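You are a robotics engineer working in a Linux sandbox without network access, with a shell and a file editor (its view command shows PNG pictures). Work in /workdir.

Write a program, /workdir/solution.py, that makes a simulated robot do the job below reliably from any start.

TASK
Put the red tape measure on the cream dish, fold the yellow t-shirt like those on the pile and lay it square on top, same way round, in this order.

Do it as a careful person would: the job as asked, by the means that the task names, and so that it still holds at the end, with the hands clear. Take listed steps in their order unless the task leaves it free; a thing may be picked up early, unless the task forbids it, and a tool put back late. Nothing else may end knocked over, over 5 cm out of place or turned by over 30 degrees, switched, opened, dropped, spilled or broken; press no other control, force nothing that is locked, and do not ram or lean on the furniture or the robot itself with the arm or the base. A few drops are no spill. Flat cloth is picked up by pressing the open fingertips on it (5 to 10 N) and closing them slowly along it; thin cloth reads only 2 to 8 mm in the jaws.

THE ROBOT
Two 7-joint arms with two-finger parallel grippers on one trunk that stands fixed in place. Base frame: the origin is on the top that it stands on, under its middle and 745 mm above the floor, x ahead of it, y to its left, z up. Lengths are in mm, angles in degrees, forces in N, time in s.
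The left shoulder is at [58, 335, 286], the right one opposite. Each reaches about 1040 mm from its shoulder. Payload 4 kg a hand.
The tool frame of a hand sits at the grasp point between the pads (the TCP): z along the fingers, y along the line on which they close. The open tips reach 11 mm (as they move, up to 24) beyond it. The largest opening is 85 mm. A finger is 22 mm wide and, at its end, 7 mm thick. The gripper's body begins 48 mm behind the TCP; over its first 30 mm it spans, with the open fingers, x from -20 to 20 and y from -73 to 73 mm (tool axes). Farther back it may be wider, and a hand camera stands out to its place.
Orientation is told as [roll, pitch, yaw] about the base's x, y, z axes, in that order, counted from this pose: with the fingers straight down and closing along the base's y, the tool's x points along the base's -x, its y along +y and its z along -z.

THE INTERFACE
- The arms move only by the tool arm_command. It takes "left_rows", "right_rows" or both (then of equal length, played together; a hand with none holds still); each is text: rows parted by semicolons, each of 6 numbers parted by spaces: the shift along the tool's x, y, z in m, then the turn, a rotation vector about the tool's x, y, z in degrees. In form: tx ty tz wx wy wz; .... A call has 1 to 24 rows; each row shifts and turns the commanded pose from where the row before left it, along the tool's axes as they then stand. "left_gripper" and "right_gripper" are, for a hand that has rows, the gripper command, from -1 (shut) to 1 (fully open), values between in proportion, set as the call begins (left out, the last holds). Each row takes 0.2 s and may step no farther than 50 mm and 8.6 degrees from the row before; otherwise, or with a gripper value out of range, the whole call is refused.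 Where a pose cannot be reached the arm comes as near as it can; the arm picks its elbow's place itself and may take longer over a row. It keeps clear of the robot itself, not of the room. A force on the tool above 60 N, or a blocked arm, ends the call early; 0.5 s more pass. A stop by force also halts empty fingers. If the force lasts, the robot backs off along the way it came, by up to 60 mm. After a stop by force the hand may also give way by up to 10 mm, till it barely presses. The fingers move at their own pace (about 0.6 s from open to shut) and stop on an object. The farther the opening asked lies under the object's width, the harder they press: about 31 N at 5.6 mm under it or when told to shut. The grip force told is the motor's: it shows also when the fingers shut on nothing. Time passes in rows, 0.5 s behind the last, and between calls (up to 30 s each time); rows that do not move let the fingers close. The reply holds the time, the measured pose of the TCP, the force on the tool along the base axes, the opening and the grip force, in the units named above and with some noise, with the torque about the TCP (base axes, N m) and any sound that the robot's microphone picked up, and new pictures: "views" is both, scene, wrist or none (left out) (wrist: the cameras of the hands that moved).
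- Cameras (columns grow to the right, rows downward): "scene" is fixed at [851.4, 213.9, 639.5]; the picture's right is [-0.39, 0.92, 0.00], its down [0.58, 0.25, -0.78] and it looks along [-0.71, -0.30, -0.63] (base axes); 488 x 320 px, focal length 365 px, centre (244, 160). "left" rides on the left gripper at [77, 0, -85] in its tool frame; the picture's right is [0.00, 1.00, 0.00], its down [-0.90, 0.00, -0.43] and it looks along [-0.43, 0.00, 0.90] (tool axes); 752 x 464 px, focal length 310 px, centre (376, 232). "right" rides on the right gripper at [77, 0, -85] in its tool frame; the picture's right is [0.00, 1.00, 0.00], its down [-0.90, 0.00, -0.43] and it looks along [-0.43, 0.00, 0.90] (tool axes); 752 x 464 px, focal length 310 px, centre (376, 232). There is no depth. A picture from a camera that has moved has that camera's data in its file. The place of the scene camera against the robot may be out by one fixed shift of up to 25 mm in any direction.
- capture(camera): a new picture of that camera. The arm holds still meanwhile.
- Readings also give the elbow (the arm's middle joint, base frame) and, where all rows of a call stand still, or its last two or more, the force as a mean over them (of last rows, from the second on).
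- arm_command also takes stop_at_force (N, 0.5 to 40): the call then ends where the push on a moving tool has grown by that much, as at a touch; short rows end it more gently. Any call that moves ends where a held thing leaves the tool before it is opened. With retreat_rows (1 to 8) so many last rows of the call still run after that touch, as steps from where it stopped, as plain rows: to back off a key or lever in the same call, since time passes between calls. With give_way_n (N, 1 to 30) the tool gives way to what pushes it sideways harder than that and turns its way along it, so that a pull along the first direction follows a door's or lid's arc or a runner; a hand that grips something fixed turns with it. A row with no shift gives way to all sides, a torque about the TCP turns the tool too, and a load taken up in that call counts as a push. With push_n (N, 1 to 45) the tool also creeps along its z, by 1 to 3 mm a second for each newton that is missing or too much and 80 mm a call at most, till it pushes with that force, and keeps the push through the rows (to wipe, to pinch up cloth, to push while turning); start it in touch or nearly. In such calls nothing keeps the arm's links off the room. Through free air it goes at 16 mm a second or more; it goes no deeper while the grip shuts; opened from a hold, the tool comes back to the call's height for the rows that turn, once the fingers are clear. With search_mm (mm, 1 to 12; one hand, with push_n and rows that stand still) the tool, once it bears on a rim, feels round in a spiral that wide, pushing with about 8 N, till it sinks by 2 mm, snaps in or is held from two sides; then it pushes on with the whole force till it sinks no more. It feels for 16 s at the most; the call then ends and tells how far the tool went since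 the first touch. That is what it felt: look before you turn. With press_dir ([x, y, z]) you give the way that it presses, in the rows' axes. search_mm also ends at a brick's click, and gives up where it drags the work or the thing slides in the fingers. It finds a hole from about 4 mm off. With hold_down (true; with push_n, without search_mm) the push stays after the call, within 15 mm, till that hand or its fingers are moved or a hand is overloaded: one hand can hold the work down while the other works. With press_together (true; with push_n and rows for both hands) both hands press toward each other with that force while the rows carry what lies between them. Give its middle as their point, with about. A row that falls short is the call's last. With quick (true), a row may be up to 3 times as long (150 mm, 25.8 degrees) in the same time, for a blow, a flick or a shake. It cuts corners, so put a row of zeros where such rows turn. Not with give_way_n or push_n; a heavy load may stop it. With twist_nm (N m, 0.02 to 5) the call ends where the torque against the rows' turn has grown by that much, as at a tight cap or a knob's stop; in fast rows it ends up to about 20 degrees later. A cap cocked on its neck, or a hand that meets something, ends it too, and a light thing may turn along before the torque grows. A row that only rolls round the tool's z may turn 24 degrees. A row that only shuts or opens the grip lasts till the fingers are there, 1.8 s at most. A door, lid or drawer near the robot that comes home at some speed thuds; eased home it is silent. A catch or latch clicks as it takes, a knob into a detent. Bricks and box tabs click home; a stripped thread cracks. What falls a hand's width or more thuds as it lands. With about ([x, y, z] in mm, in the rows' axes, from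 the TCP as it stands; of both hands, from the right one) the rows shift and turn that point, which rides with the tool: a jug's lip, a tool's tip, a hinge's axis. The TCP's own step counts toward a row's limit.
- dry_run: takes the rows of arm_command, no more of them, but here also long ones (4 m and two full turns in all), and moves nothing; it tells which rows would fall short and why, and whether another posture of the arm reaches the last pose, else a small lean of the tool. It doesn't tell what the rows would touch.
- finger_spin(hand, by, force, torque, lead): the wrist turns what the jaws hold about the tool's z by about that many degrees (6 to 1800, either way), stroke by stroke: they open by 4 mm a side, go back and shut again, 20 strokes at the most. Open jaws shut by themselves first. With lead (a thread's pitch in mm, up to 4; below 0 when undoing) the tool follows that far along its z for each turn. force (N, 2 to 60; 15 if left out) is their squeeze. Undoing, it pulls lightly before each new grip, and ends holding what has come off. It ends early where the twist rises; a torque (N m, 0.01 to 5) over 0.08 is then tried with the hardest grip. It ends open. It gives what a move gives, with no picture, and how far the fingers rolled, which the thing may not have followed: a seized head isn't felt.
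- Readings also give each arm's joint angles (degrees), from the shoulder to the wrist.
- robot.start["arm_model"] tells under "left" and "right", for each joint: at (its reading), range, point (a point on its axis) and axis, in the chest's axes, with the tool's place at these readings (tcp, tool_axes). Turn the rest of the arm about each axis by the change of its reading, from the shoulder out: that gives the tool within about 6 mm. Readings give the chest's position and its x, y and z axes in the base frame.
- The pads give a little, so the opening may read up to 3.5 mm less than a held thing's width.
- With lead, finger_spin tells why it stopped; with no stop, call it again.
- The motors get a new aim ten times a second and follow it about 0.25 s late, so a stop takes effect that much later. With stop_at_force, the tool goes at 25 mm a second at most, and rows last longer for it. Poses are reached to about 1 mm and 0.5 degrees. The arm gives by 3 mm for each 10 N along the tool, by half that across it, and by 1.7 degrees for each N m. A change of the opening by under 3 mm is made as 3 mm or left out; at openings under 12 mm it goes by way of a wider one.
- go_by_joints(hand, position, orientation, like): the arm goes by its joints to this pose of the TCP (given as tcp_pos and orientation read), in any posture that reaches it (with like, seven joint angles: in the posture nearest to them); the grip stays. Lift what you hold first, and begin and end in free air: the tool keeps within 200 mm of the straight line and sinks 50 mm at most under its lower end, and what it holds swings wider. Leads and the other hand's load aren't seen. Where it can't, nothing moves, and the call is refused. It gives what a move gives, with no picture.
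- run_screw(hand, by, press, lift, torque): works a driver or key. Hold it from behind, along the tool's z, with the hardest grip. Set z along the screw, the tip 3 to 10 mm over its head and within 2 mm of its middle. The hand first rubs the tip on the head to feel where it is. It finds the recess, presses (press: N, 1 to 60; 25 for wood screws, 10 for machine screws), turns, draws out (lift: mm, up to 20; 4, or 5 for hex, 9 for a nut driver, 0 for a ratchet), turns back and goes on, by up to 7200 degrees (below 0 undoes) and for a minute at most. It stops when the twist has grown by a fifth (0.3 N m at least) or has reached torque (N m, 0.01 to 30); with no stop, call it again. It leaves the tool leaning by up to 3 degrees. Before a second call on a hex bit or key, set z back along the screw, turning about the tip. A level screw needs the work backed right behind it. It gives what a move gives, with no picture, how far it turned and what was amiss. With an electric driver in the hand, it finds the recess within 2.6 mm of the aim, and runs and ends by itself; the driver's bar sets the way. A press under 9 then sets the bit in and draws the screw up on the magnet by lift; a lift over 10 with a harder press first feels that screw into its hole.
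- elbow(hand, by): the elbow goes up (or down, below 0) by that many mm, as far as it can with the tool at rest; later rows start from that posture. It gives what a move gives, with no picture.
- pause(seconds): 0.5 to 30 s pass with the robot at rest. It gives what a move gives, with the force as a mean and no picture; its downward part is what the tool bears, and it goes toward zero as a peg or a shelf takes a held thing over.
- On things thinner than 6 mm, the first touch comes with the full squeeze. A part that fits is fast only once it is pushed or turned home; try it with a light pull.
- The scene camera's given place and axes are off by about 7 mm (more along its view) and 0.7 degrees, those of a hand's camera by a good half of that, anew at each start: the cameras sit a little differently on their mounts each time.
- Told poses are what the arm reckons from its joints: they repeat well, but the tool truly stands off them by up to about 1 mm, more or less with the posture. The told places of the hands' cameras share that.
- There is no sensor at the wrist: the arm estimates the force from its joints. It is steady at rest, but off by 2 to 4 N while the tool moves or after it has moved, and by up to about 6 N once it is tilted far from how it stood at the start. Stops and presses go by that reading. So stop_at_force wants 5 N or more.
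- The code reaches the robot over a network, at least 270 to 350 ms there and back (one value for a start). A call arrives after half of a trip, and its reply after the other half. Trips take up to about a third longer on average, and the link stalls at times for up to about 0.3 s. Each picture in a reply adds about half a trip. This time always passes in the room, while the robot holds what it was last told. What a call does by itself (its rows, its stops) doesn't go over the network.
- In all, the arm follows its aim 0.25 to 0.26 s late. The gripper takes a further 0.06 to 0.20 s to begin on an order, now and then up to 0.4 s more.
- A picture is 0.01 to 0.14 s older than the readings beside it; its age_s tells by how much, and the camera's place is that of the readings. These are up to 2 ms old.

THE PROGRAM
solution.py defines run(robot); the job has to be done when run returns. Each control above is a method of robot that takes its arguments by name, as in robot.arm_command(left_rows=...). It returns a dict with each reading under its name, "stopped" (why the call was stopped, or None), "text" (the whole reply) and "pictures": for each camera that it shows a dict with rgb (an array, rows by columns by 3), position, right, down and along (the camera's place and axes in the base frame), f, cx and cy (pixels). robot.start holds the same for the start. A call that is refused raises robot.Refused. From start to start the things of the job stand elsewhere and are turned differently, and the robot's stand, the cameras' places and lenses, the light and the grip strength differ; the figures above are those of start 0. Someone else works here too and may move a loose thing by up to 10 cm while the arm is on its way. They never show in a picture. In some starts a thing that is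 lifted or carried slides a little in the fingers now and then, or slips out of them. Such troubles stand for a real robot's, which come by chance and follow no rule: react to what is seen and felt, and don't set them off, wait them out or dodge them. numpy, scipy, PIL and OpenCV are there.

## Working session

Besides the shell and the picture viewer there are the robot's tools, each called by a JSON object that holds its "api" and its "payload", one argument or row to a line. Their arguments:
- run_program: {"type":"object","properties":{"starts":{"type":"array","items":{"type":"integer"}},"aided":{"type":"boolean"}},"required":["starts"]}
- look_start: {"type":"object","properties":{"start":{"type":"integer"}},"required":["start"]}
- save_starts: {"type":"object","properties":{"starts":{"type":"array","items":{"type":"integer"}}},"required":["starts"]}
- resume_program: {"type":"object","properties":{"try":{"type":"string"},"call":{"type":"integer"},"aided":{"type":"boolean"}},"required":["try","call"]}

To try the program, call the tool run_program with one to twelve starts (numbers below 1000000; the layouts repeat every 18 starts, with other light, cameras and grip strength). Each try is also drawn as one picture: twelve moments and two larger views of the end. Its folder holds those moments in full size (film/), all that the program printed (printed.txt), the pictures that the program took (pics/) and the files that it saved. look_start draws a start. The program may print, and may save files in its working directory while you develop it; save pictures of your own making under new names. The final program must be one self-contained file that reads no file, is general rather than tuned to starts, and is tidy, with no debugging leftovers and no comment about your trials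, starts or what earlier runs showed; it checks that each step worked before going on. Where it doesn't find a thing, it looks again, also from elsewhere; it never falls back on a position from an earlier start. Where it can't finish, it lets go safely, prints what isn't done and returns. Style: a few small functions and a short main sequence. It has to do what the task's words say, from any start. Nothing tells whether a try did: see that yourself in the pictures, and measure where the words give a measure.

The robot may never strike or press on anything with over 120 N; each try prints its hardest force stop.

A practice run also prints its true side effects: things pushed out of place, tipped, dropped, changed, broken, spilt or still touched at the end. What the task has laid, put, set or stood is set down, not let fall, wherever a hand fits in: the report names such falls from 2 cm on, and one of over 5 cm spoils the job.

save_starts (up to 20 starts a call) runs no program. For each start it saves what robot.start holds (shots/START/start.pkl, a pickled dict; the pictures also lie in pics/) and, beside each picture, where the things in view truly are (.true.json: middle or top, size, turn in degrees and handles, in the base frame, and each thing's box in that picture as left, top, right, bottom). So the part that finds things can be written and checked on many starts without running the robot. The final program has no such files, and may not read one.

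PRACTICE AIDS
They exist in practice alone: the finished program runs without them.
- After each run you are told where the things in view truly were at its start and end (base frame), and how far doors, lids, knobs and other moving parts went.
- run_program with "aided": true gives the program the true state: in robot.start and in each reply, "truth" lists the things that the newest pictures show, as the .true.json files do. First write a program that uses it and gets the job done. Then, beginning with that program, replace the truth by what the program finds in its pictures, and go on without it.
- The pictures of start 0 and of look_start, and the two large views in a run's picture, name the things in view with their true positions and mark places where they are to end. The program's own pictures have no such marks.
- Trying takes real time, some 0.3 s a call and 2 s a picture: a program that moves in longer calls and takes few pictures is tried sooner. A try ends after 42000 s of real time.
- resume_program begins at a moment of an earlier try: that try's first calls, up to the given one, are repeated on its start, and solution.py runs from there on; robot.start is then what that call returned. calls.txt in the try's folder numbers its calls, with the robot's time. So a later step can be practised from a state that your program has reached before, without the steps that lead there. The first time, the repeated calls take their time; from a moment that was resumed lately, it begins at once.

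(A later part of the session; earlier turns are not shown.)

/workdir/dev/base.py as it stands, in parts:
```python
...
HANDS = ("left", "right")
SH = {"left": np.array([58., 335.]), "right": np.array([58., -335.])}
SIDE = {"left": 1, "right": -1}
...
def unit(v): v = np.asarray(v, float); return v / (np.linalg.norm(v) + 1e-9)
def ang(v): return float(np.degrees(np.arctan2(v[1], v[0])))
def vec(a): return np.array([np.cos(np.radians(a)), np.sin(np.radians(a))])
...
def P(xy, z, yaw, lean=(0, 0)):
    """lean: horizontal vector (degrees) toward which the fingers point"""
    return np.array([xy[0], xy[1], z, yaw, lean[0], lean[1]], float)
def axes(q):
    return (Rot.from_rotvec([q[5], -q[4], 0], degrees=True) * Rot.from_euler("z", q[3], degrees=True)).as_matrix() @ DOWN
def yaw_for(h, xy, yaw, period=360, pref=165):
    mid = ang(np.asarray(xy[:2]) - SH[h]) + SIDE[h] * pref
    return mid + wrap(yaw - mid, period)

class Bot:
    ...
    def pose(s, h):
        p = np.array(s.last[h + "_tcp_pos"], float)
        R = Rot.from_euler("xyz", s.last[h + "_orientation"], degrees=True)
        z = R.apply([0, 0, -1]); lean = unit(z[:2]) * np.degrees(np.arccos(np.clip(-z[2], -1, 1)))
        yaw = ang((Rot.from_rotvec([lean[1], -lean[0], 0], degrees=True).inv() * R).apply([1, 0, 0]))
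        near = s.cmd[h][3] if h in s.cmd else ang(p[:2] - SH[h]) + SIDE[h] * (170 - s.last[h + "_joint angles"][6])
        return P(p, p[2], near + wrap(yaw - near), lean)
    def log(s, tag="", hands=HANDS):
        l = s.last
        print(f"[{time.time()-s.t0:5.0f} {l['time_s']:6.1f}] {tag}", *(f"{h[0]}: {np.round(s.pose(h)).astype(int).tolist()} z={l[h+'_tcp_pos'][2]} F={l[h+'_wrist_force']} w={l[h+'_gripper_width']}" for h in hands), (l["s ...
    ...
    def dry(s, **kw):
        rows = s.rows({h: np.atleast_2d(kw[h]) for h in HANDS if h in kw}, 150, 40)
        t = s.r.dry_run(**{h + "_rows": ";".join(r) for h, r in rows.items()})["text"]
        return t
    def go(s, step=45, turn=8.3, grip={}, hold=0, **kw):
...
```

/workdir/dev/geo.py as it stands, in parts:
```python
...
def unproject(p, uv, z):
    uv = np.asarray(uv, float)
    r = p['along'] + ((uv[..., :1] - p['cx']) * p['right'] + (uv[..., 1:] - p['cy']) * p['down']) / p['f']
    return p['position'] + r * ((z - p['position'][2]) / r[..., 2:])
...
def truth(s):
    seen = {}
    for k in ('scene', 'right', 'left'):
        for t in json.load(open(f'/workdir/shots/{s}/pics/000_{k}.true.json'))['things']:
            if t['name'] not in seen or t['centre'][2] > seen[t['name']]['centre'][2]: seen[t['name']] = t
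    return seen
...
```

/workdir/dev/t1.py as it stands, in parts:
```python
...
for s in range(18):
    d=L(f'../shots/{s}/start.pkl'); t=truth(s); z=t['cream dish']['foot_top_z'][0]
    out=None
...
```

View /workdir/dev/v.png

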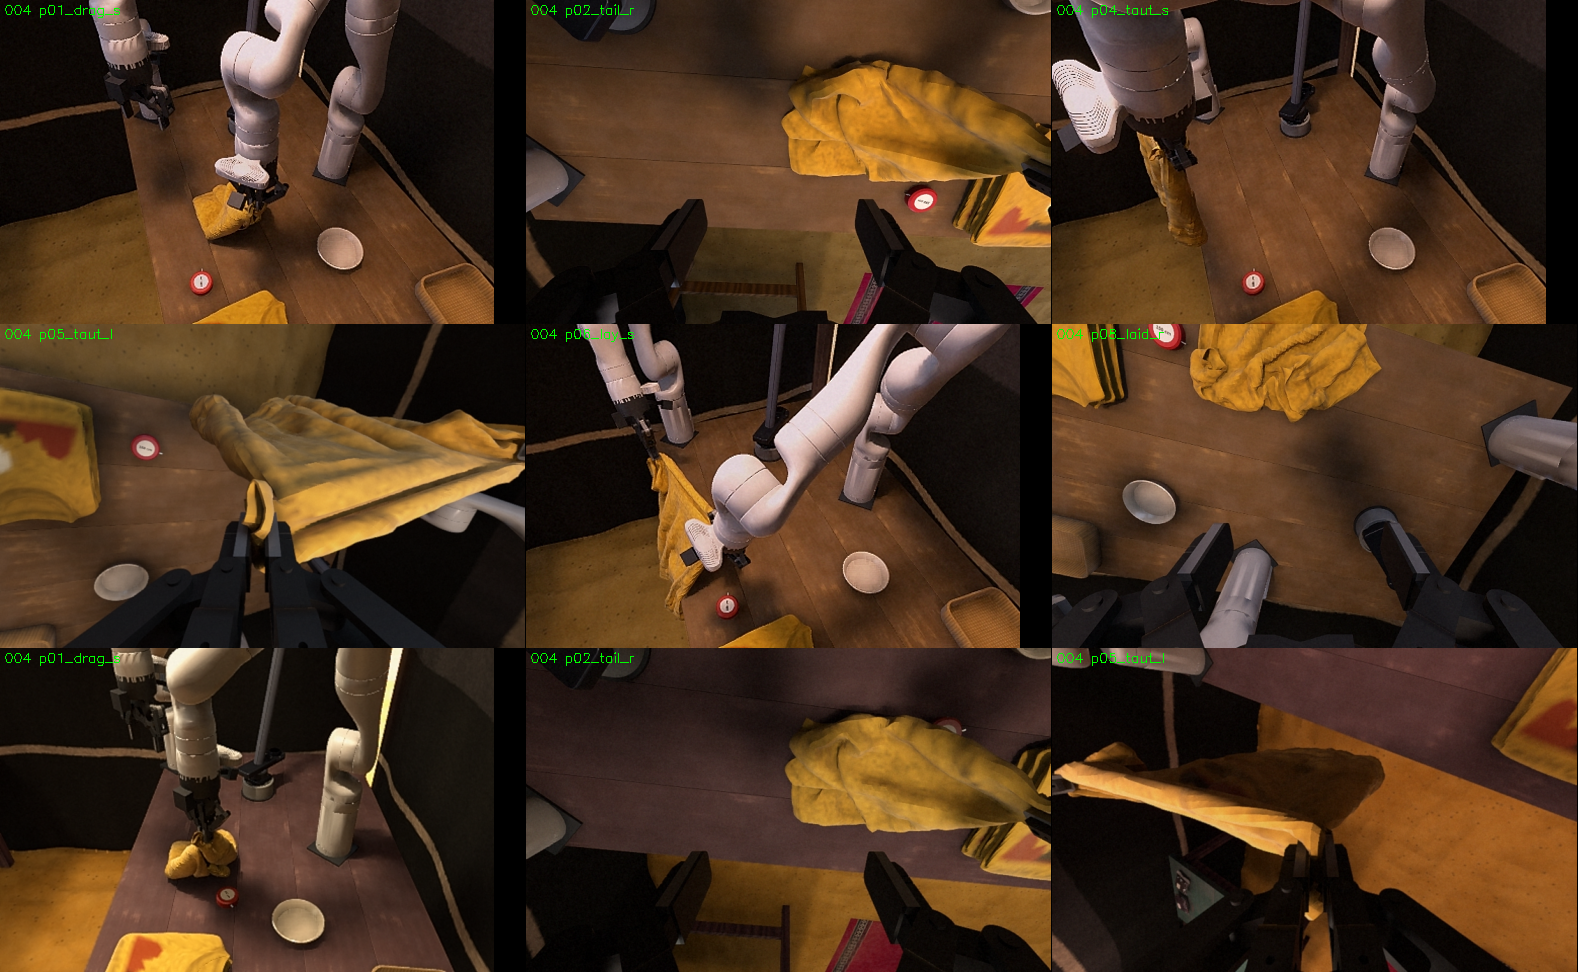

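```bash
cd /workdir; python3 -c "
import pickle,cv2,numpy as np
a=pickle.load(open('runs/004_start8/p08_laid_r.pkl','rb'))['rgb'][0:160,220:520]
b=pickle.load(open('runs/004_start8/p02_tail_r.pkl','rb'))['rgb'][70:270,360:735]
cv2.imwrite('dev/a.png',np.hstack([cv2.resize(x,(750,400),interpolation=cv2.INTER_CUBIC) for x in (a,b)])[...,::-1])
for f in ['p06_lay_s','p07_laid_s']:
  s=pickle.load(open(f'runs/004_start17/{f}.pkl','rb'))['state']; print(s)
f=cv2.imread('runs/004_start17/film.png'); print(f.shape)
a=cv2.imread('dev/a.png')
f=cv2.resize(f,(1500,int(f.shape[0]*1500/f.shape[1])))
cv2.imwrite('dev/v.png',np.vstack([a,f]))
"; ls runs/004_start17/film; python3 -c "
import cv2;print(cv2.imread('/workdir/runs/004_start17/film/00_0s.png').shape)"
```

```text
{'stopped': 'stopped in row 6 (left hand): the arm was blocked (upper arm on something outside); the commanded pose is now the measured one', 'time_s': 35.4, 'left_tcp_pos': [569.5, 409.7, 227.5], 'left_orientation': [-24.4, -0.1, 0.0], 'left_wrist_force': [2.1, 0.2, -3.3], 'left_torque': [-0.11, 0.37, -0.28], 'left_gripper_width': 0.0, 'left_gripper_force': 58.2, 'left_joint angles': [-51.4, 76.5, -108.1, 71.8, 59.7, 99.8, 149.9], 'left_elbow': [303.9, 657.0, 390.1], 'right_tcp_pos': [568.2, -123.0, 226.8], 'right_orientation': [-24.5, 0.3, -179.3], 'right_wrist_force': [-1.6, 0.0, -0.6], 'right_torque': [-0.04, -0.18, -0.08], 'right_gripper_width': 4.9, 'right_gripper_force': 72.3, 'right_joint angles': [-12.2, 38.0, -36.7, 80.8, -2.1, 59.7, -15.1], 'right_elbow': [309.2, -391.0, 619.9], "left joints allow a turn about the tool's z of": [30.0, -360.0], "right joints allow a turn about the tool's z of": [190.0, -240.0], 'the left upper arm leant on something, up to 88 N': '', 'chest position': [-0.2, 0.0, 285.7],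 'chest axes': [[1.0, 0.0, 0.0], [0.0, 1.0, 0.0], [0.0, 0.0, 1.0]], 'hardest press of base, trunk or arm so far': '74 N', 'stops so far': 1, 'stopped in row 6 (left hand)': 'the arm was blocked (upper arm on something outside); the commanded pose is now the measured one'}
{'stopped': 'stopped in row 2 (left hand): the arm was blocked (upper arm on something outside); the commanded pose is now the measured one', 'time_s': 42.5, 'left_tcp_pos': [554.5, 377.9, 225.1], 'left_orientation': [-24.3, -0.2, -0.6], 'left_wrist_force': [1.7, -0.3, 0.2], 'left_torque': [0.07, 0.38, -0.13], 'left_gripper_width': 85.3, 'left_gripper_force': 0.0, 'left_joint angles': [-51.4, 75.9, -107.8, 77.9, 58.3, 96.5, 145.1], 'left_elbow': [303.0, 656.0, 394.0], 'right_tcp_pos': [548.4, -121.1, 224.9], 'right_orientation': [-24.4, 0.1, -179.2], 'right_wrist_force': [-0.4, -0.4, 0.4], 'right_torque': [0.06, 0.16, -0.11], 'right_gripper_width': 85.3, 'right_gripper_force': 0.0, 'right_joint angles': [-12.5, 35.8, -36.5, 84.9, -3.5, 57.7, -14.6], 'right_elbow': [296.0, -389.0, 628.9], "left joints allow a turn about the tool's z of": [40.0, -360.0], "right joints allow a turn about the tool's z of": [190.0, -240.0], 'the left upper arm leant on something, up to 91 N': '', 'chest position': [-0.2, 0.0, 285.7], 'chest axes': [[1.0, 0.0, 0.0], [0.0, 1.0, 0.0], [0.0, 0.0, 1.0]], 'hardest press of base, trunk or arm so far': '87 N', 'stops so far': 3, 'stopped in row 2 (left hand)': 'the arm was blocked (upper arm on something outside); the commanded pose is now the measured one'}
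(1000, 1280, 3)
00_0s.png
01_5s.png
02_12s.png
03_18s.png
04_24s.png
05_24s.png
06_29s.png
07_35s.png
08_36s.png
09_43s.png
10_50s.png
11_54s.png
(400, 640, 3)
```

View /workdir/dev/v.png

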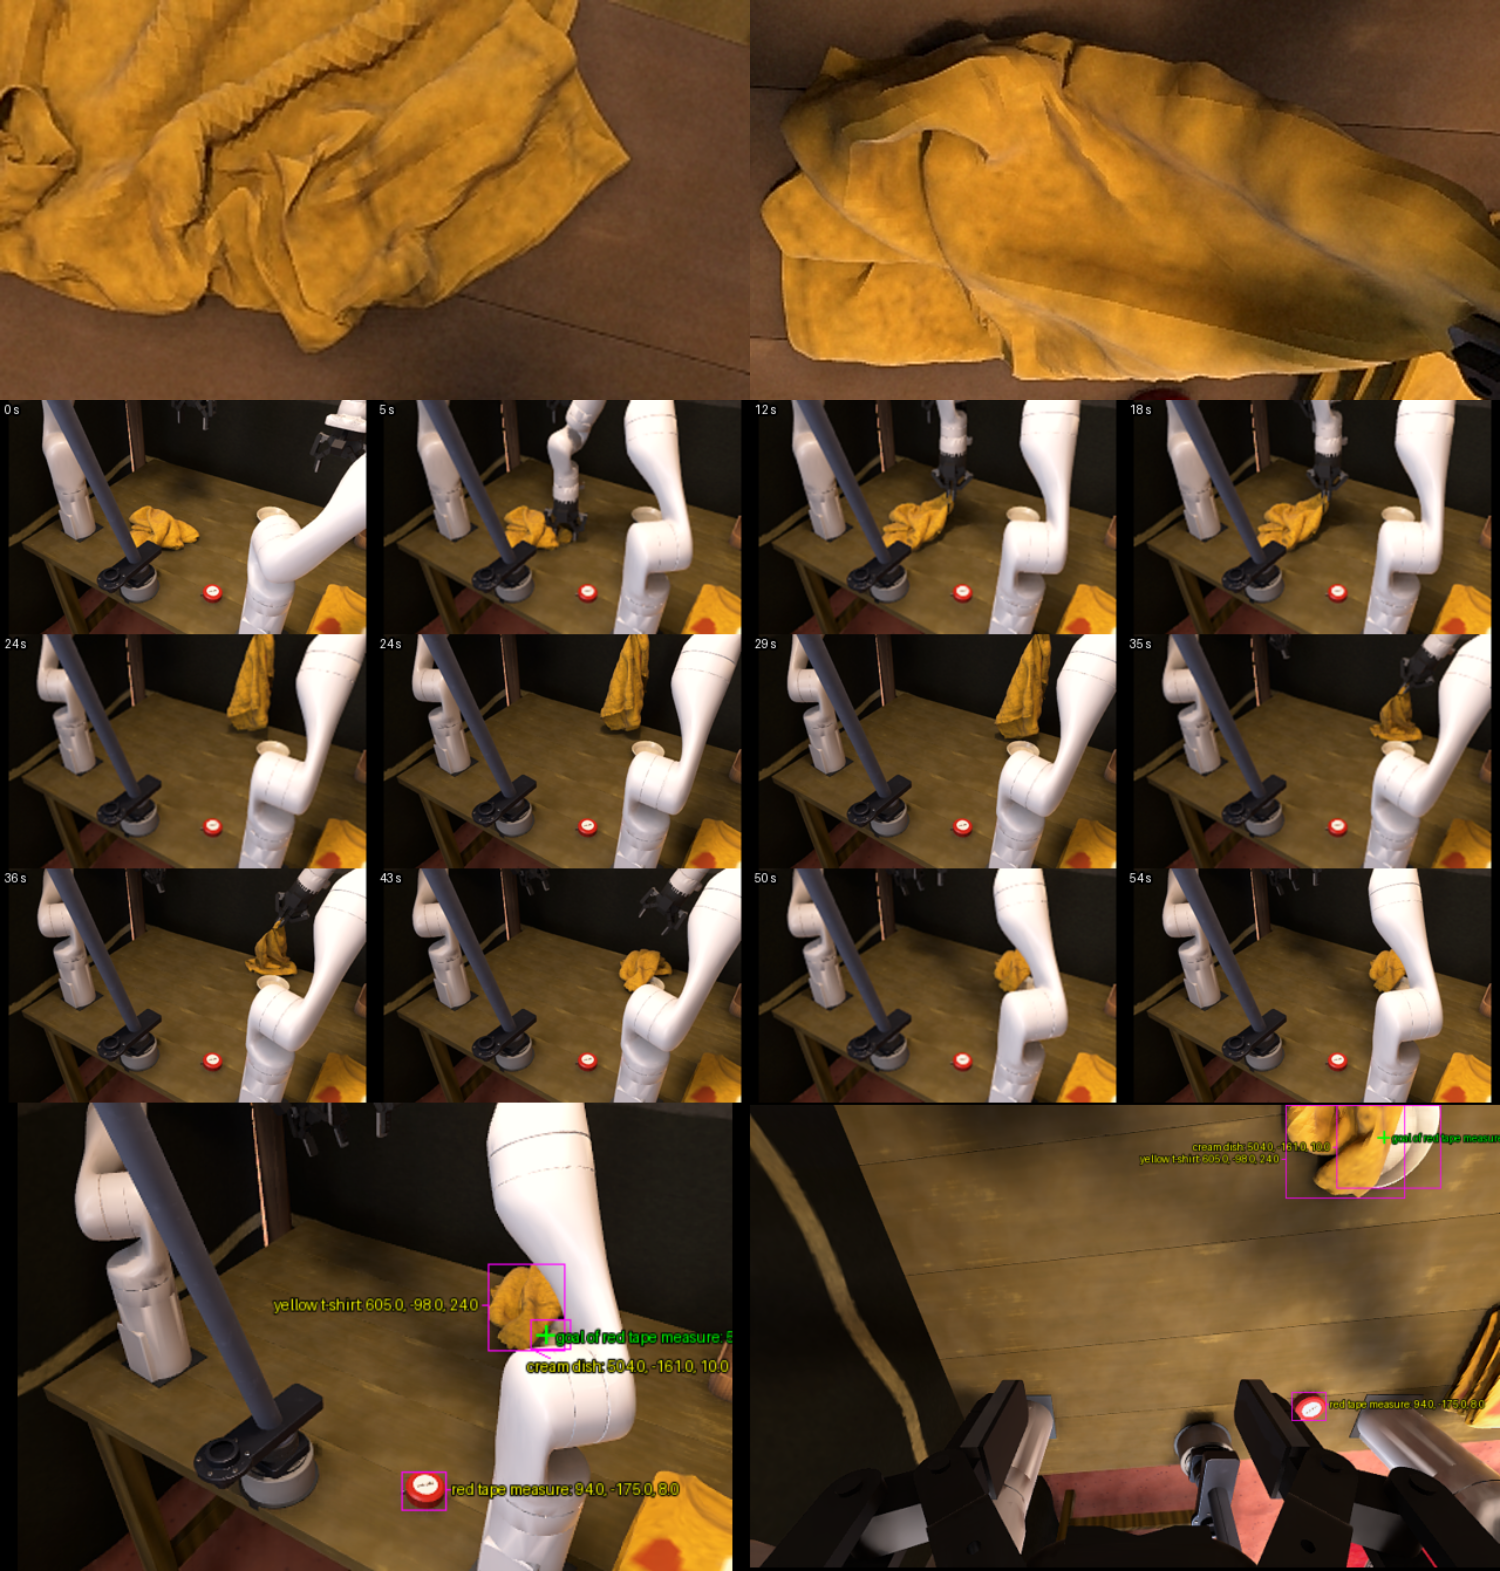

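```bash
cd /workdir
cat >> dev/base.py <<'E'

def quiet():
    import sys
    sys.stdout = open("log.txt", "a", buffering=1)
    return int(os.getcwd().split("start")[-1].split("_")[0])
def swivel(b, h):
    S = np.array([*SH[h], 286.]); q = b.pose(h); W = q[:3] - 310 * axes(q)[:, 2]; E = np.array(b.last[h + "_elbow"])
    a = unit(W - S); u = unit([0, 0, 1] - a * a[2]); v = np.cross(u, a)
    return np.degrees(np.arctan2((E - S) @ v, (E - S) @ u)) * SIDE[h]
E
cat > solution.py <<'E'
import sys; sys.path.insert(0, '/workdir/dev')
from base import *
import re
def short(t):
    m = re.findall(r"\(row \d+: ([^;]*); short by ([\d.]+) mm", t)
    return m[0] if m else ('ok', 0)
def run(robot):
    s = quiet(); b = Bot(robot); rng = np.random.default_rng(s)
    def show(h): print('    ', h, 'swivel %.0f' % swivel(b, h), b.last[h + '_joint angles'], b.last[h + '_elbow'])
    b.go(left=P((380, 330), 250, 180), right=P((380, -330), 250, -180))
    for h in HANDS: show(h)
    if s in (14, 32):
        if s == 32:
            for h in HANDS:
                b.last = robot.elbow(hand=h, by=300); b.log('elbow'); show(h)
        for i in range(20):
            c = np.array([rng.uniform(280, 450), rng.uniform(-80, 150)]); u = vec(rng.uniform(30, 120)); z = rng.uniform(160, 500); half = rng.uniform(130, 230)
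            b.go(**{h: P(c + SIDE[h] * half * u, z, yaw_for(h, c + SIDE[h] * half * u, ang(u) + 90, 180), -SIDE[h] * 10 * u) for h in HANDS})
            for h in HANDS: show(h)
    if s == 50:
        for a in (-60, -30, 0, 30, 60):
            for z in (25, 300):
                for lean in (0, 15):
                    out = []
                    for cam in (0, 90, 180, 270):
                        h = 'right' if a <= 0 else 'left'
                        y = yaw_for(h, 150 * vec(a), a + cam)
                        t = b.dry(**{h: [P((330, SIDE[h]*60), z, y, -lean * vec(a)), P(200 * vec(a), z, y, -lean * vec(a)), P(60 * vec(a), z, y, -lean * vec(a))]})
                        out.append(t[t.find('row'):][:95])
                    print(a, z, lean, *out, sep='\n     ')
    if s == 68:
        for ua in (90, 45, 10):
            for lean in (0, 10, 20):
                for cl, cr in ((90, 90), (180, 0), (90, 0), (0, 180)):
                    c = np.array([380., 0]); u = vec(ua)
                    ys = {h: yaw_for(h, c, ua + (cl if h == 'left' else cr)) for h in HANDS}
                    f = lambda half: {h: P(c + SIDE[h] * half * u, 160, ys[h], -SIDE[h] * lean * u) for h in HANDS}
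                    so = sys.stdout; sys.stdout = open(os.devnull, 'w')
                    b.go(**f(150)); b.go(**f(20)); sys.stdout = so
                    print(ua, lean, cl, cr, 'gap %.0f' % np.linalg.norm((b.pose('left') - b.pose('right'))[:2]), short(b.last['text']), b.last['stopped'], [round(swivel(b, h)) for h in HANDS])
                    sys.stdout = open(os.devnull, 'w'); b.go(**f(150)); sys.stdout = so
E
```

```text
(no output)
```

{"api": "run_program", "payload": {
  "starts": [14,32,50,68],
  "aided": true
}}

```text
start 14: the program ran to its end; ended at 71 s after 21 calls; force stops 0; side effects: none; picture: runs/005_start14/film.png
truly, at the start (base frame, mm): red tape measure middle [442.0, 143.0, 5.0], turned 94.0 degrees; cream dish middle [334.0, 482.0, 6.0], turned 128.0 degrees; yellow t-shirt middle [119.0, -135.0, 20.0], its own corners (two of the hem, then the upper outer ends) [[111.0, -118.0, -4.0], [98.0, -184.0, -4.0], [90.0, -225.0, 0.0], [119.0, -36.0, -4.0]], the middle of its top edge [43.0, -221.0, -4.0], 24% lying open; folded yellow t-shirt middle [565.0, 365.0, 43.0]; folded yellow t-shirt middle [561.0, 370.0, 24.0]; folded yellow t-shirt middle [562.0, 362.0, 4.0]; shallow palm tray middle [291.0, 698.0, 17.0], turned 44.0 degrees
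truly, at the end (base frame, mm): red tape measure middle [442.0, 143.0, 5.0], turned 94.0 degrees; cream dish middle [334.0, 482.0, 6.0], turned 128.0 degrees; yellow t-shirt middle [119.0, -135.0, 20.0], its own corners (two of the hem, then the upper outer ends) [[111.0, -118.0, -4.0], [98.0, -184.0, -4.0], [90.0, -225.0, 0.0], [119.0, -36.0, -4.0]], the middle of its top edge [43.0, -221.0, -4.0], 24% lying open; folded yellow t-shirt middle [565.0, 365.0, 43.0]; folded yellow t-shirt middle [561.0, 370.0, 24.0]; folded yellow t-shirt middle [562.0, 362.0, 4.0]

start 32: the program ran to its end; ended at 81 s after 23 calls; force stops 0; side effects: none; picture: runs/005_start32/film.png
truly, at the start (base frame, mm): red tape measure middle [442.0, 143.0, 5.0], turned 94.0 degrees; cream dish middle [334.0, 482.0, 6.0], turned 128.0 degrees; yellow t-shirt middle [119.0, -135.0, 20.0], its own corners (two of the hem, then the upper outer ends) [[111.0, -118.0, -4.0], [98.0, -184.0, -4.0], [90.0, -225.0, 0.0], [119.0, -36.0, -4.0]], the middle of its top edge [43.0, -221.0, -4.0], 24% lying open; folded yellow t-shirt middle [565.0, 365.0, 43.0]; folded yellow t-shirt middle [561.0, 370.0, 24.0]; folded yellow t-shirt middle [562.0, 362.0, 4.0]; shallow palm tray middle [291.0, 698.0, 17.0], turned 44.0 degrees
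truly, at the end (base frame, mm): red tape measure middle [442.0, 143.0, 5.0], turned 94.0 degrees; cream dish middle [334.0, 482.0, 6.0], turned 128.0 degrees; yellow t-shirt middle [119.0, -135.0, 20.0], its own corners (two of the hem, then the upper outer ends) [[111.0, -118.0, -4.0], [98.0, -184.0, -4.0], [90.0, -225.0, 0.0], [119.0, -36.0, -4.0]], the middle of its top edge [43.0, -221.0, -4.0], 24% lying open; folded yellow t-shirt middle [565.0, 365.0, 43.0]; folded yellow t-shirt middle [561.0, 370.0, 24.0]; folded yellow t-shirt middle [562.0, 362.0, 4.0]

start 50: the program ran to its end; ended at 32 s after 81 calls; force stops 0; side effects: none; picture: runs/005_start50/film.png
truly, at the start (base frame, mm): red tape measure middle [442.0, 143.0, 5.0], turned 94.0 degrees; cream dish middle [334.0, 482.0, 6.0], turned 128.0 degrees; yellow t-shirt middle [119.0, -135.0, 20.0], its own corners (two of the hem, then the upper outer ends) [[111.0, -118.0, -4.0], [98.0, -184.0, -4.0], [90.0, -225.0, 0.0], [119.0, -36.0, -4.0]], the middle of its top edge [43.0, -221.0, -4.0], 24% lying open; folded yellow t-shirt middle [565.0, 365.0, 43.0]; folded yellow t-shirt middle [561.0, 370.0, 24.0]; folded yellow t-shirt middle [562.0, 362.0, 4.0]; shallow palm tray middle [291.0, 698.0, 17.0], turned 44.0 degrees
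truly, at the end (base frame, mm): red tape measure middle [442.0, 143.0, 5.0], turned 94.0 degrees; cream dish middle [334.0, 482.0, 6.0], turned 128.0 degrees; yellow t-shirt middle [119.0, -135.0, 20.0], its own corners (two of the hem, then the upper outer ends) [[111.0, -118.0, -4.0], [98.0, -184.0, -4.0], [90.0, -225.0, 0.0], [119.0, -36.0, -4.0]], the middle of its top edge [43.0, -221.0, -4.0], 24% lying open; folded yellow t-shirt middle [565.0, 365.0, 43.0]; folded yellow t-shirt middle [561.0, 370.0, 24.0]; folded yellow t-shirt middle [562.0, 362.0, 4.0]

start 68: the program ran to its end; ended at 280 s after 115 calls; force stops 3, the hardest at 71 N; side effects: none; picture: runs/005_start68/film.png
truly, at the start (base frame, mm): red tape measure middle [442.0, 143.0, 5.0], turned 94.0 degrees; cream dish middle [334.0, 482.0, 6.0], turned 128.0 degrees; yellow t-shirt middle [119.0, -135.0, 20.0], its own corners (two of the hem, then the upper outer ends) [[111.0, -118.0, -4.0], [98.0, -184.0, -4.0], [90.0, -226.0, 0.0], [119.0, -36.0, -4.0]], the middle of its top edge [43.0, -221.0, -4.0], 24% lying open; folded yellow t-shirt middle [565.0, 365.0, 43.0]; folded yellow t-shirt middle [561.0, 370.0, 24.0]; folded yellow t-shirt middle [562.0, 362.0, 4.0]; shallow palm tray middle [291.0, 698.0, 17.0], turned 44.0 degrees
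truly, at the end (base frame, mm): red tape measure middle [442.0, 143.0, 5.0], turned 94.0 degrees; cream dish middle [334.0, 482.0, 6.0], turned 128.0 degrees; yellow t-shirt middle [119.0, -135.0, 20.0], its own corners (two of the hem, then the upper outer ends) [[111.0, -118.0, -4.0], [98.0, -184.0, -4.0], [90.0, -226.0, 0.0], [119.0, -36.0, -4.0]], the middle of its top edge [43.0, -221.0, -4.0], 24% lying open; folded yellow t-shirt middle [565.0, 365.0, 43.0]; folded yellow t-shirt middle [561.0, 370.0, 24.0]; folded yellow t-shirt middle [562.0, 362.0, 4.0]
```

```bash
cd /workdir; for s in 14 32; do sed -E 's/ z=[-0-9.]+ F=\[[^]]*\] w=[0-9.]+//g; s/hand out of reach, approached as far as the arm can//g; s/\(1 is at the shoulder\)//g; s/\.[0-9]//g; s/, /,/g' runs/005_start$s/log.txt | tr '\n' ' ' | sed -E 's/ +/ /g; s/\[ [0-9]+ [0-9]+\]/\n/g' | cut -c1-330 | head -14; echo; done;  cat runs/005_start68/log.txt | cut -c1-130
```

```text
 go l: [380,330,250,180,0,0] r: [379,-330,249,-180,0,0] left swivel -0 [5,5,6,112,-0,62,0] [100,332,705] right swivel -3 [26,5,29,113,-3,62,4] [100,-316,704] 
 go l: [411,197,453,183,1,-10] r: [432,-190,452,-177,0,10] left swivel 0 [13,6,0,73,-9,96,-17] [105,325,704] right swivel -8 [35,10,29,70,-14,99,-6] [126,-289,699] 
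 go l: [360,281,319,184,1,-10] r: [389,-91,318,-176,0,10] left swivel 0 [4,-1,5,106,-10,74,-0] [52,335,706] right swivel -4 [46,10,21,94,-13,72,-17] [117,-278,699] 
 go l: [413,105,410,178,0,-10] r: [401,-234,409,-182,0,10] left swivel 3 [20,11,-6,76,-7,88,-25] [137,307,699] right swivel -3 [33,3,28,85,-11,90,-6] [85,-320,706] 
 go l: [372,132,491,178,0,-10] r: [362,-187,489,-182,0,10] left swivel 2 [19,6,-6,67,-8,102,-26] [104,319,704] right swivel -1 [38,0,23,73,-10,102,-19] [71,-329,706] 
 go l: [395,318,304,170,-2,-10] r: [324,-69,302,-190,2,10] left swivel -1 [-0,6,7,101,-10,75,20] [108,336,703] right swivel -0 [48,3,9,104,-8,64,-45] [84,-311,706] 
 go l: [244,82,214,198,3,-9] r: [327,-170,213,-162,-3,9] left swivel 1 [27,1,-22,125,-4,44,-65] [70,331,707] right swivel -3 [39,6,21,119,-15,54,8] [104,-302,702] 
 go l: [334,289,419,208,5,-9] r: [542,-103,418,-152,-5,9] left swivel 3 [11,-9,10,95,-7,89,-29] [-6,348,700] right swivel -13 [26,34,19,40,-21,108,10] [275,-228,632] 
 go l: [483,236,440,135,-7,-7] r: [195,-49,439,-45,7,7] left swivel -2 [10,22,6,55,-10,109,38] [217,307,676] right swivel -1 [57,-6,-9,89,2,87,68] [37,-376,703] 
 go l: [452,103,439,135,-7,-7] r: [174,-176,438,-45,7,7] left swivel -0 [25,22,2,54,-10,106,19] [209,265,674] right swivel 1 [57,-23,0,100,2,93,78] [-24,-473,672] 
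 go l: [322,299,394,182,0,-10] r: [335,-158,394,-178,0,10] left swivel 3 [11,-7,13,98,-8,89,1] [7,346,703] right swivel 1 [26,-2,3,93,-9,85,-20] [50,-341,706] 
 go l: [538,96,239,124,-8,-6] r: [310,-58,237,-56,8,6] left swivel -0 [22,37,2,66,-9,81,37] [297,238,620] right swivel 3 [38,6,-12,114,5,49,70] [101,-304,704] 
 go l: [520,219,469,138,-6,-8] r: [308,-19,482,-41,7,8] left : row 7 (row 7: joint 6 at its end ; short by 16 mm and 1 degrees) left swivel 12 [2,30,-13,36,-2,117,25] [273,325,648] right swivel 4 [38,5,-15,69,2,94,86] [96,-309,705] 


 go l: [380,329,249,180,0,0] r: [380,-330,250,-180,0,0] left swivel -0 [3,5,4,112,-0,62,0] [102,333,705] right swivel -3 [21,5,24,112,-2,62,3] [101,-320,704] 
 elbow l: [380,330,249,180,0,0] r: [380,-330,250,-180,0,0] left : row 1 left swivel -0 [3,5,4,112,-0,62,0] [102,333,705] 
 elbow l: [380,330,249,180,0,0] r: [380,-330,250,-180,0,0] right : row 1 right swivel -3 [22,5,24,112,-2,62,3] [101,-320,704] 
 go l: [395,230,269,154,-4,-9] r: [220,-127,270,-26,5,9] left swivel 1 [6,10,-2,103,-9,69,21] [134,328,699] right swivel 2 [56,-11,6,124,-1,57,104] [16,-403,698] 
 go l: [443,318,442,180,0,-10] r: [447,-34,442,-180,0,10] left swivel -1 [-1,9,6,71,-11,99,5] [131,337,700] right swivel -10 [44,21,22,57,-17,98,-26] [173,-225,677] 
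 go l: [351,215,470,174,-1,-10] r: [317,-126,471,-186,1,10] left swivel 0 [8,-0,-2,78,-10,101,-7] [55,336,707] right swivel 2 [51,-2,19,79,-7,96,-38] [54,-346,706] 
 go l: [484,120,174,134,-7,-7] r: [263,-92,174,-46,7,7] left swivel 7 [13,32,-10,88,-3,62,25] [282,282,640] right swivel -0 [59,5,9,130,-0,34,84] [85,-297,704] 
 go l: [564,236,317,121,-8,-5] r: [202,20,316,-59,9,5] left swivel 9 [1,35,-11,57,-0,95,48] [301,330,629] right swivel 0 [80,4,7,101,6,67,46] [71,-298,705] 
 go l: [574,53,211,126,-8,-6] r: [312,-138,211,-54,8,6] left swivel 10 [19,46,-10,55,-1,83,27] [350,235,575] right swivel -0 [59,1,22,126,-0,42,90] [71,-323,706] 
 go l: [507,160,458,125,-8,-5] r: [180,-55,475,-55,8,6] left : row 7 (row 7: joint 6 at its end ; short by 18 mm and 0 degrees) left swivel 13 [10,32,-15,36,-0,117,31] [281,295,643] right swivel 2 [74,-6,2,82,6,96,52] [51,-378,704] 
 go l: [446,337,260,159,-3,-9] r: [297,-44,261,-201,3,9] left swivel 2 [-12,16,-6,96,-7,71,31] [176,361,688] right swivel -0 [53,5,7,111,-5,54,-64] [88,-301,705] 
 go l: [350,297,199,198,3,-10] r: [485,-126,200,-162,-3,10] left swivel 1 [-7,4,-3,125,-13,48,-4] [91,340,705] right swivel 4 [15,27,-5,91,-8,60,2] [249,-283,658] 
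 go l: [461,241,336,143,-6,-8] r: [192,-117,337,-37,6,8] left swivel 5 [-2,18,-12,80,-5,86,28] [188,342,686] right swivel -14 [23,-17,-23,114,-8,71,98] [-54,-387,686] 

[    3    5.1] go l: [380, 330, 250, 180, 0, 0] z=249.8 F=[-0.7, -0.6, -0.4] w=85.0 r: [380, -330, 250, -180, 0, 0] z=250.5 F=[0.3
     left swivel -3 [22.4, 5.3, 24.6, 112.7, -2.2, 62.4, 3.0] [100.0, 320.0, 705.2]
     right swivel -5 [34.9, 5.6, 39.1, 113.0, -4.2, 62.8, 5.8] [101.0, -310.0, 704.0]
90 0 90 90 gap 148 ('the arm would meet the other arm', '22.0') None [33, -11]
90 0 180 0 gap 160 ('the arm would meet the other arm', '23.0') stopped in row 3 (left hand): the arm was blocked (arm near the ot
90 0 90 0 gap 116 ('the arm would meet the other arm', '32.0') None [31, -23]
90 0 0 180 gap 191 ('the arm would meet the other arm', '31.0') stopped in row 3 (left hand): the arm was blocked (hand on the oth
90 10 90 90 gap 141 ('ok', 0) stopped in row 3 (left hand): the arm was blocked (hand on the other arm); the commanded pose is now
90 10 180 0 gap 67 ('ok', 0) None [20, -16]
90 10 90 0 gap 80 ('ok', 0) None [36, -16]
90 10 0 180 gap 150 ('ok', 0) stopped in row 3 (right hand): the force on the tool passed its limit at 64 N (the readings are from
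90 20 90 90 gap 116 ('ok', 0) stopped in row 3 (left hand): the arm was blocked (hand on the other arm); the commanded pose is now
90 20 180 0 gap 46 ('ok', 0) None [21, -11]
90 20 90 0 gap 57 ('ok', 0) None [38, -10]
90 20 0 180 gap 87 ('ok', 0) stopped in row 3 (left hand): the force on the tool passed its limit at 64 N (the readings are from a
45 0 90 90 gap 150 ('the arm would meet the other arm', '38.0') None [48, -7]
45 0 180 0 gap 104 ('the arm would meet the other arm', '22.0') None [32, 16]
45 0 90 0 gap 167 ('the arm would meet the other arm', '22.0') stopped in row 3 (left hand): the arm was blocked (arm near the oth
45 0 0 180 gap 188 ('the arm would meet the other arm', '27.0') stopped in row 3 (right hand): the arm was blocked (hand on the ot
45 10 90 90 gap 143 ('ok', 0) stopped in row 3 (right hand): the arm was blocked (hand on the other arm); the commanded pose is no
45 10 180 0 gap 69 ('ok', 0) None [35, 12]
45 10 90 0 gap 79 ('ok', 0) None [56, 11]
45 10 0 180 gap 149 ('ok', 0) stopped in row 3 (right hand): the arm was blocked (hand on the other arm); the commanded pose is no
45 20 90 90 gap 121 ('ok', 0) stopped in row 3 (right hand): the arm was blocked (hand on the other arm); the commanded pose is no
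45 20 180 0 gap 45 ('ok', 0) None [38, 8]
45 20 90 0 gap 57 ('ok', 0) None [61, 8]
45 20 0 180 gap 89 ('ok', 0) None [86, 1]
10 0 90 90 gap 170 ('the arm would meet the other arm', '23.0') stopped in row 3 (left hand): the arm was blocked (arm near the ot
10 0 180 0 gap 110 ('the arm would meet the other arm', '38.0') None [45, 23]
10 0 90 0 gap 118 ('the arm would meet the other arm', '34.0') None [63, 23]
10 0 0 180 gap 187 ('the arm would meet the other arm', '43.0') stopped in row 3 (left hand): the arm was blocked (hand on the oth
10 10 90 90 gap 142 ('ok', 0) stopped in row 3 (left hand): the arm was blocked (hand on the other arm); the commanded pose is now
10 10 180 0 gap 69 ('ok', 0) None [56, 16]
10 10 90 0 gap 82 ('ok', 0) None [74, 16]
10 10 0 180 gap 147 ('ok', 0) stopped in row 3 (left hand): the arm was blocked (hand on the other arm); the commanded pose is now
10 20 90 90 gap 121 ('ok', 0) stopped in row 3 (left hand): the arm was blocked (hand on the other arm); the commanded pose is now
10 20 180 0 gap 45 ('ok', 0) None [62, 10]
10 20 90 0 gap 56 ('ok', 0) None [79, 10]
10 20 0 180 gap 88 ('ok', 0) stopped in row 3 (left hand): the force on the tool passed its limit at 71 N (the readings are from a
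```

```bash
cd /workdir; python3 - <<'E'
import re
L=[l.strip() for l in open('runs/005_start50/log.txt')][3:]
for i in range(0,len(L),7):
    print(L[i:i+3],[ (re.findall(r"row (\d+): ([^;]*); short by ([\d.]+)",x) or [x])[0] for x in L[i+3:i+7]].__repr__().replace('the arm would meet the ','').replace('"','').replace("'",''))
print(L[3:5])
E
```

```text
['-60', '25', '0'] [(5, joint 4 at its end (1 is at the shoulder), 87.0), (8, joint 4 at its end (1 is at the shoulder), 96.0), (5, joint 4 at its end (1 is at the shoulder), 100.0), (5, joint 4 at its end (1 is at the shoulder), 99.0)]
['-60', '25', '15'] [(6, joint 4 at its end (1 is at the shoulder), 120.0), (8, joint 4 at its end (1 is at the shoulder), 119.0), (5, joint 4 at its end (1 is at the shoulder), 124.0), (5, joint 4 at its end (1 is at the shoulder), 120.0)]
['-60', '300', '0'] [row is in reach, row is in reach, row is in reach, row is in reach]
['-60', '300', '15'] [row is in reach, row is in reach, row is in reach, row is in reach]
['-30', '25', '0'] [(7, robots body, 50.0), (9, robots body, 51.0), (6, robots body, 12.0), (6, robots body, 51.0)]
['-30', '25', '15'] [(7, robots body, 16.0), (10, robots body, 48.0), row is in reach, (6, robots body, 48.0)]
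['-30', '300', '0'] [row is in reach, row is in reach, row is in reach, row is in reach]
['-30', '300', '15'] [row is in reach, row is in reach, row is in reach, row is in reach]
['0', '25', '0'] [(7, robots body, 48.0), (5, robots body, 51.0), (5, robots body, 10.0), (5, robots body, 51.0)]
['0', '25', '15'] [(7, robots body, 15.0), (5, robots body, 48.0), row is in reach, (5, robots body, 48.0)]
['0', '300', '0'] [row is in reach, row is in reach, row is in reach, row is in reach]
['0', '300', '15'] [row is in reach, row is in reach, row is in reach, row is in reach]
['30', '25', '0'] [(7, robots body, 51.0), (6, robots body, 52.0), (6, robots body, 12.0), (9, robots body, 52.0)]
['30', '25', '15'] [(7, robots body, 16.0), (6, robots body, 50.0), row is in reach, (10, robots body, 50.0)]
['30', '300', '0'] [row is in reach, row is in reach, row is in reach, row is in reach]
['30', '300', '15'] [row is in reach, row is in reach, row is in reach, row is in reach]
['60', '25', '0'] [(5, joint 4 at its end (1 is at the shoulder), 96.0), (5, joint 4 at its end (1 is at the shoulder), 98.0), (5, joint 4 at its end (1 is at the shoulder), 99.0), (8, joint 4 at its end (1 is at the shoulder), 94.0)]
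['60', '25', '15'] [(6, joint 4 at its end (1 is at the shoulder), 120.0), (5, joint 4 at its end (1 is at the shoulder), 120.0), (5, joint 4 at its end (1 is at the shoulder), 120.0), (8, joint 4 at its end (1 is at the shoulder), 119.0)]
['60', '300', '0'] [row is in reach, row is in reach, row is in reach, row is in reach]
['60', '300', '15'] [row is in reach, row is in reach, row is in reach, row is in reach]
['row 5, 6 (row 5: joint 4 at its end (1 is at the shoulder); short by 87.0 mm and 0.0 degrees; n', 'row 8, 9 (row 8: joint 4 at its end (1 is at the shoulder); short by 96.0 mm and 0.0 degrees; n']
```

```bash
cd /workdir/dev
cat > layouts.py <<'E'
import sys; sys.path.insert(0,'/workdir/dev')
from geo import *
E={0:('right',142,0,355,225),1:('right',147,0,395,250),2:('right',150,0,345,210),3:('left',68,0,340,240),4:('right',0,25,330,255),5:('left',0,25,335,250),6:('right',0,25,335,315),7:('right',63,60,520,62),8:('right',70,0,325,220),9:('right',85,0,430,280),10:('right',63,109,520,110),11:('right',152,0,520,312),12:('right',105,0,430,280),13:('right',48,0,370,235),14:('right',58,0,350,240),15:('right',72,0,350,265),16:('right',88,0,360,268)}
def edge(s):
    k,a,b,c,d=E[s]; p=L(f'/workdir/shots/{s}/start.pkl')['pictures'][k]; z=truth(s)['cream dish']['foot_top_z'][0]
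    P=unproject(p,np.array([[a,b],[c,d]])*[752/520,464/320],z)[:,:2]
    u=P[1]-P[0]; u/=np.linalg.norm(u); n=np.array([u[1],-u[0]])
    return u,n,P[0]@n
if __name__=='__main__':
    T=[]
    for s in E:
        u,n,d=edge(s); t=truth(s); f=lambda P:np.round([np.dot(P[:2],u),d-np.dot(P[:2],n)]).astype(int).tolist()
        pile=t.get('folded yellow t-shirt',{'centre':[230,520],'corners':[[130,430],[330,430],[330,610],[130,610]]})
        print(s,'edge ang %.0f d %.0f'%(np.degrees(np.arctan2(u[1],u[0])),d),'R',f([60,-330]),'pole',f([0,0]),'L',f([60,330]),'heap',f(t['yellow t-shirt']['centre']),'dish',f(t['cream dish']['centre']),'pile',f(pile['centre']))
        im=np.full((200,320,3),255,np.uint8); g=lambda P:(int((f(P)[0]+350)/4),int(190-f(P)[1]/4))
        cv2.line(im,(0,190),(320,190),(0,0,0)); cv2.rectangle(im,(0,0),(319,199),(200,200,200))
        for c,r,col in (([0,0],45,(0,0,0)),([60,330],60,(99,99,99)),([60,-330],60,(99,99,99)),(t['cream dish']['centre'],56,(255,150,0)),(t['yellow t-shirt']['centre'],110,(200,240,240))): cv2.circle(im,g(c),r//4,col,-1)
        cv2.fillPoly(im,[np.array([g(c) for c in pile['corners']])],(0,200,255)); cv2.putText(im,str(s),(5,20),0,0.6,(0,0,255),2)
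        cv2.rectangle(im,(75,190),(75+120,190-95),(0,160,0))
        T.append(im)
    T+=[im*0]*3
    cv2.imwrite('/workdir/dev/v.png',np.vstack([np.hstack(T[i:i+5]) for i in range(0,20,5)]))
E
python3 layouts.py
```

```text
0 edge ang 43 d 445 R [-179, 161] pole [0, 445] L [268, 647] heap [81, 156] dish [394, 359] pile [706, 194]
1 edge ang 45 d 432 R [-189, 155] pole [0, 432] L [274, 625] heap [91, 230] dish [402, 358] pile [628, 211]
2 edge ang 42 d 406 R [-178, 122] pole [0, 406] L [267, 610] heap [49, 155] dish [583, 394] pile [608, 141]
3 edge ang 45 d 445 R [-191, 169] pole [0, 445] L [276, 636] heap [66, 230] dish [347, 293] pile [623, 280]
4 edge ang 49 d 437 R [-211, 176] pole [0, 437] L [289, 606] heap [-4, 244] dish [408, 376] pile [637, 185]
5 edge ang 51 d 403 R [-218, 148] pole [0, 403] L [294, 565] heap [-12, 237] dish [247, 184] pile [516, 248]
6 edge ang 40 d 451 R [-164, 158] pole [0, 451] L [257, 667] heap [109, 178] dish [582, 540] pile [744, 201]
7 edge ang 90 d 359 R [-330, 298] pole [0, 359] L [330, 299] heap [-114, 152] dish [175, 321] pile [520, 129]
8 edge ang 46 d 389 R [-195, 116] pole [0, 389] L [279, 575] heap [145, 237] dish [524, 441] pile [657, 140]
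9 edge ang 49 d 458 R [-210, 197] pole [0, 458] L [289, 629] heap [65, 174] dish [361, 436] pile [676, 343]
10 edge ang 90 d 451 R [-330, 390] pole [0, 451] L [330, 391] heap [-185, 228] dish [201, 413] pile [410, 168]
11 edge ang 51 d 508 R [-217, 252] pole [0, 508] L [293, 671] heap [53, 316] dish [353, 370] pile [651, 283]
12 edge ang 48 d 451 R [-205, 185] pole [0, 451] L [285, 627] heap [88, 205] dish [415, 529] pile [587, 171]
13 edge ang 51 d 397 R [-220, 144] pole [0, 397] L [295, 556] heap [55, 237] dish [312, 205] pile [679, 142]
14 edge ang 47 d 375 R [-202, 107] pole [0, 375] L [283, 555] heap [-18, 196] dish [581, 457] pile [651, 208]
15 edge ang 42 d 339 R [-177, 54] pole [0, 339] L [266, 543] heap [44, 194] dish [539, 472] pile [713, 131]
16 edge ang 42 d 337 R [-175, 51] pole [0, 337] L [264, 543] heap [40, 176] dish [524, 428] pile [680, 178]
```

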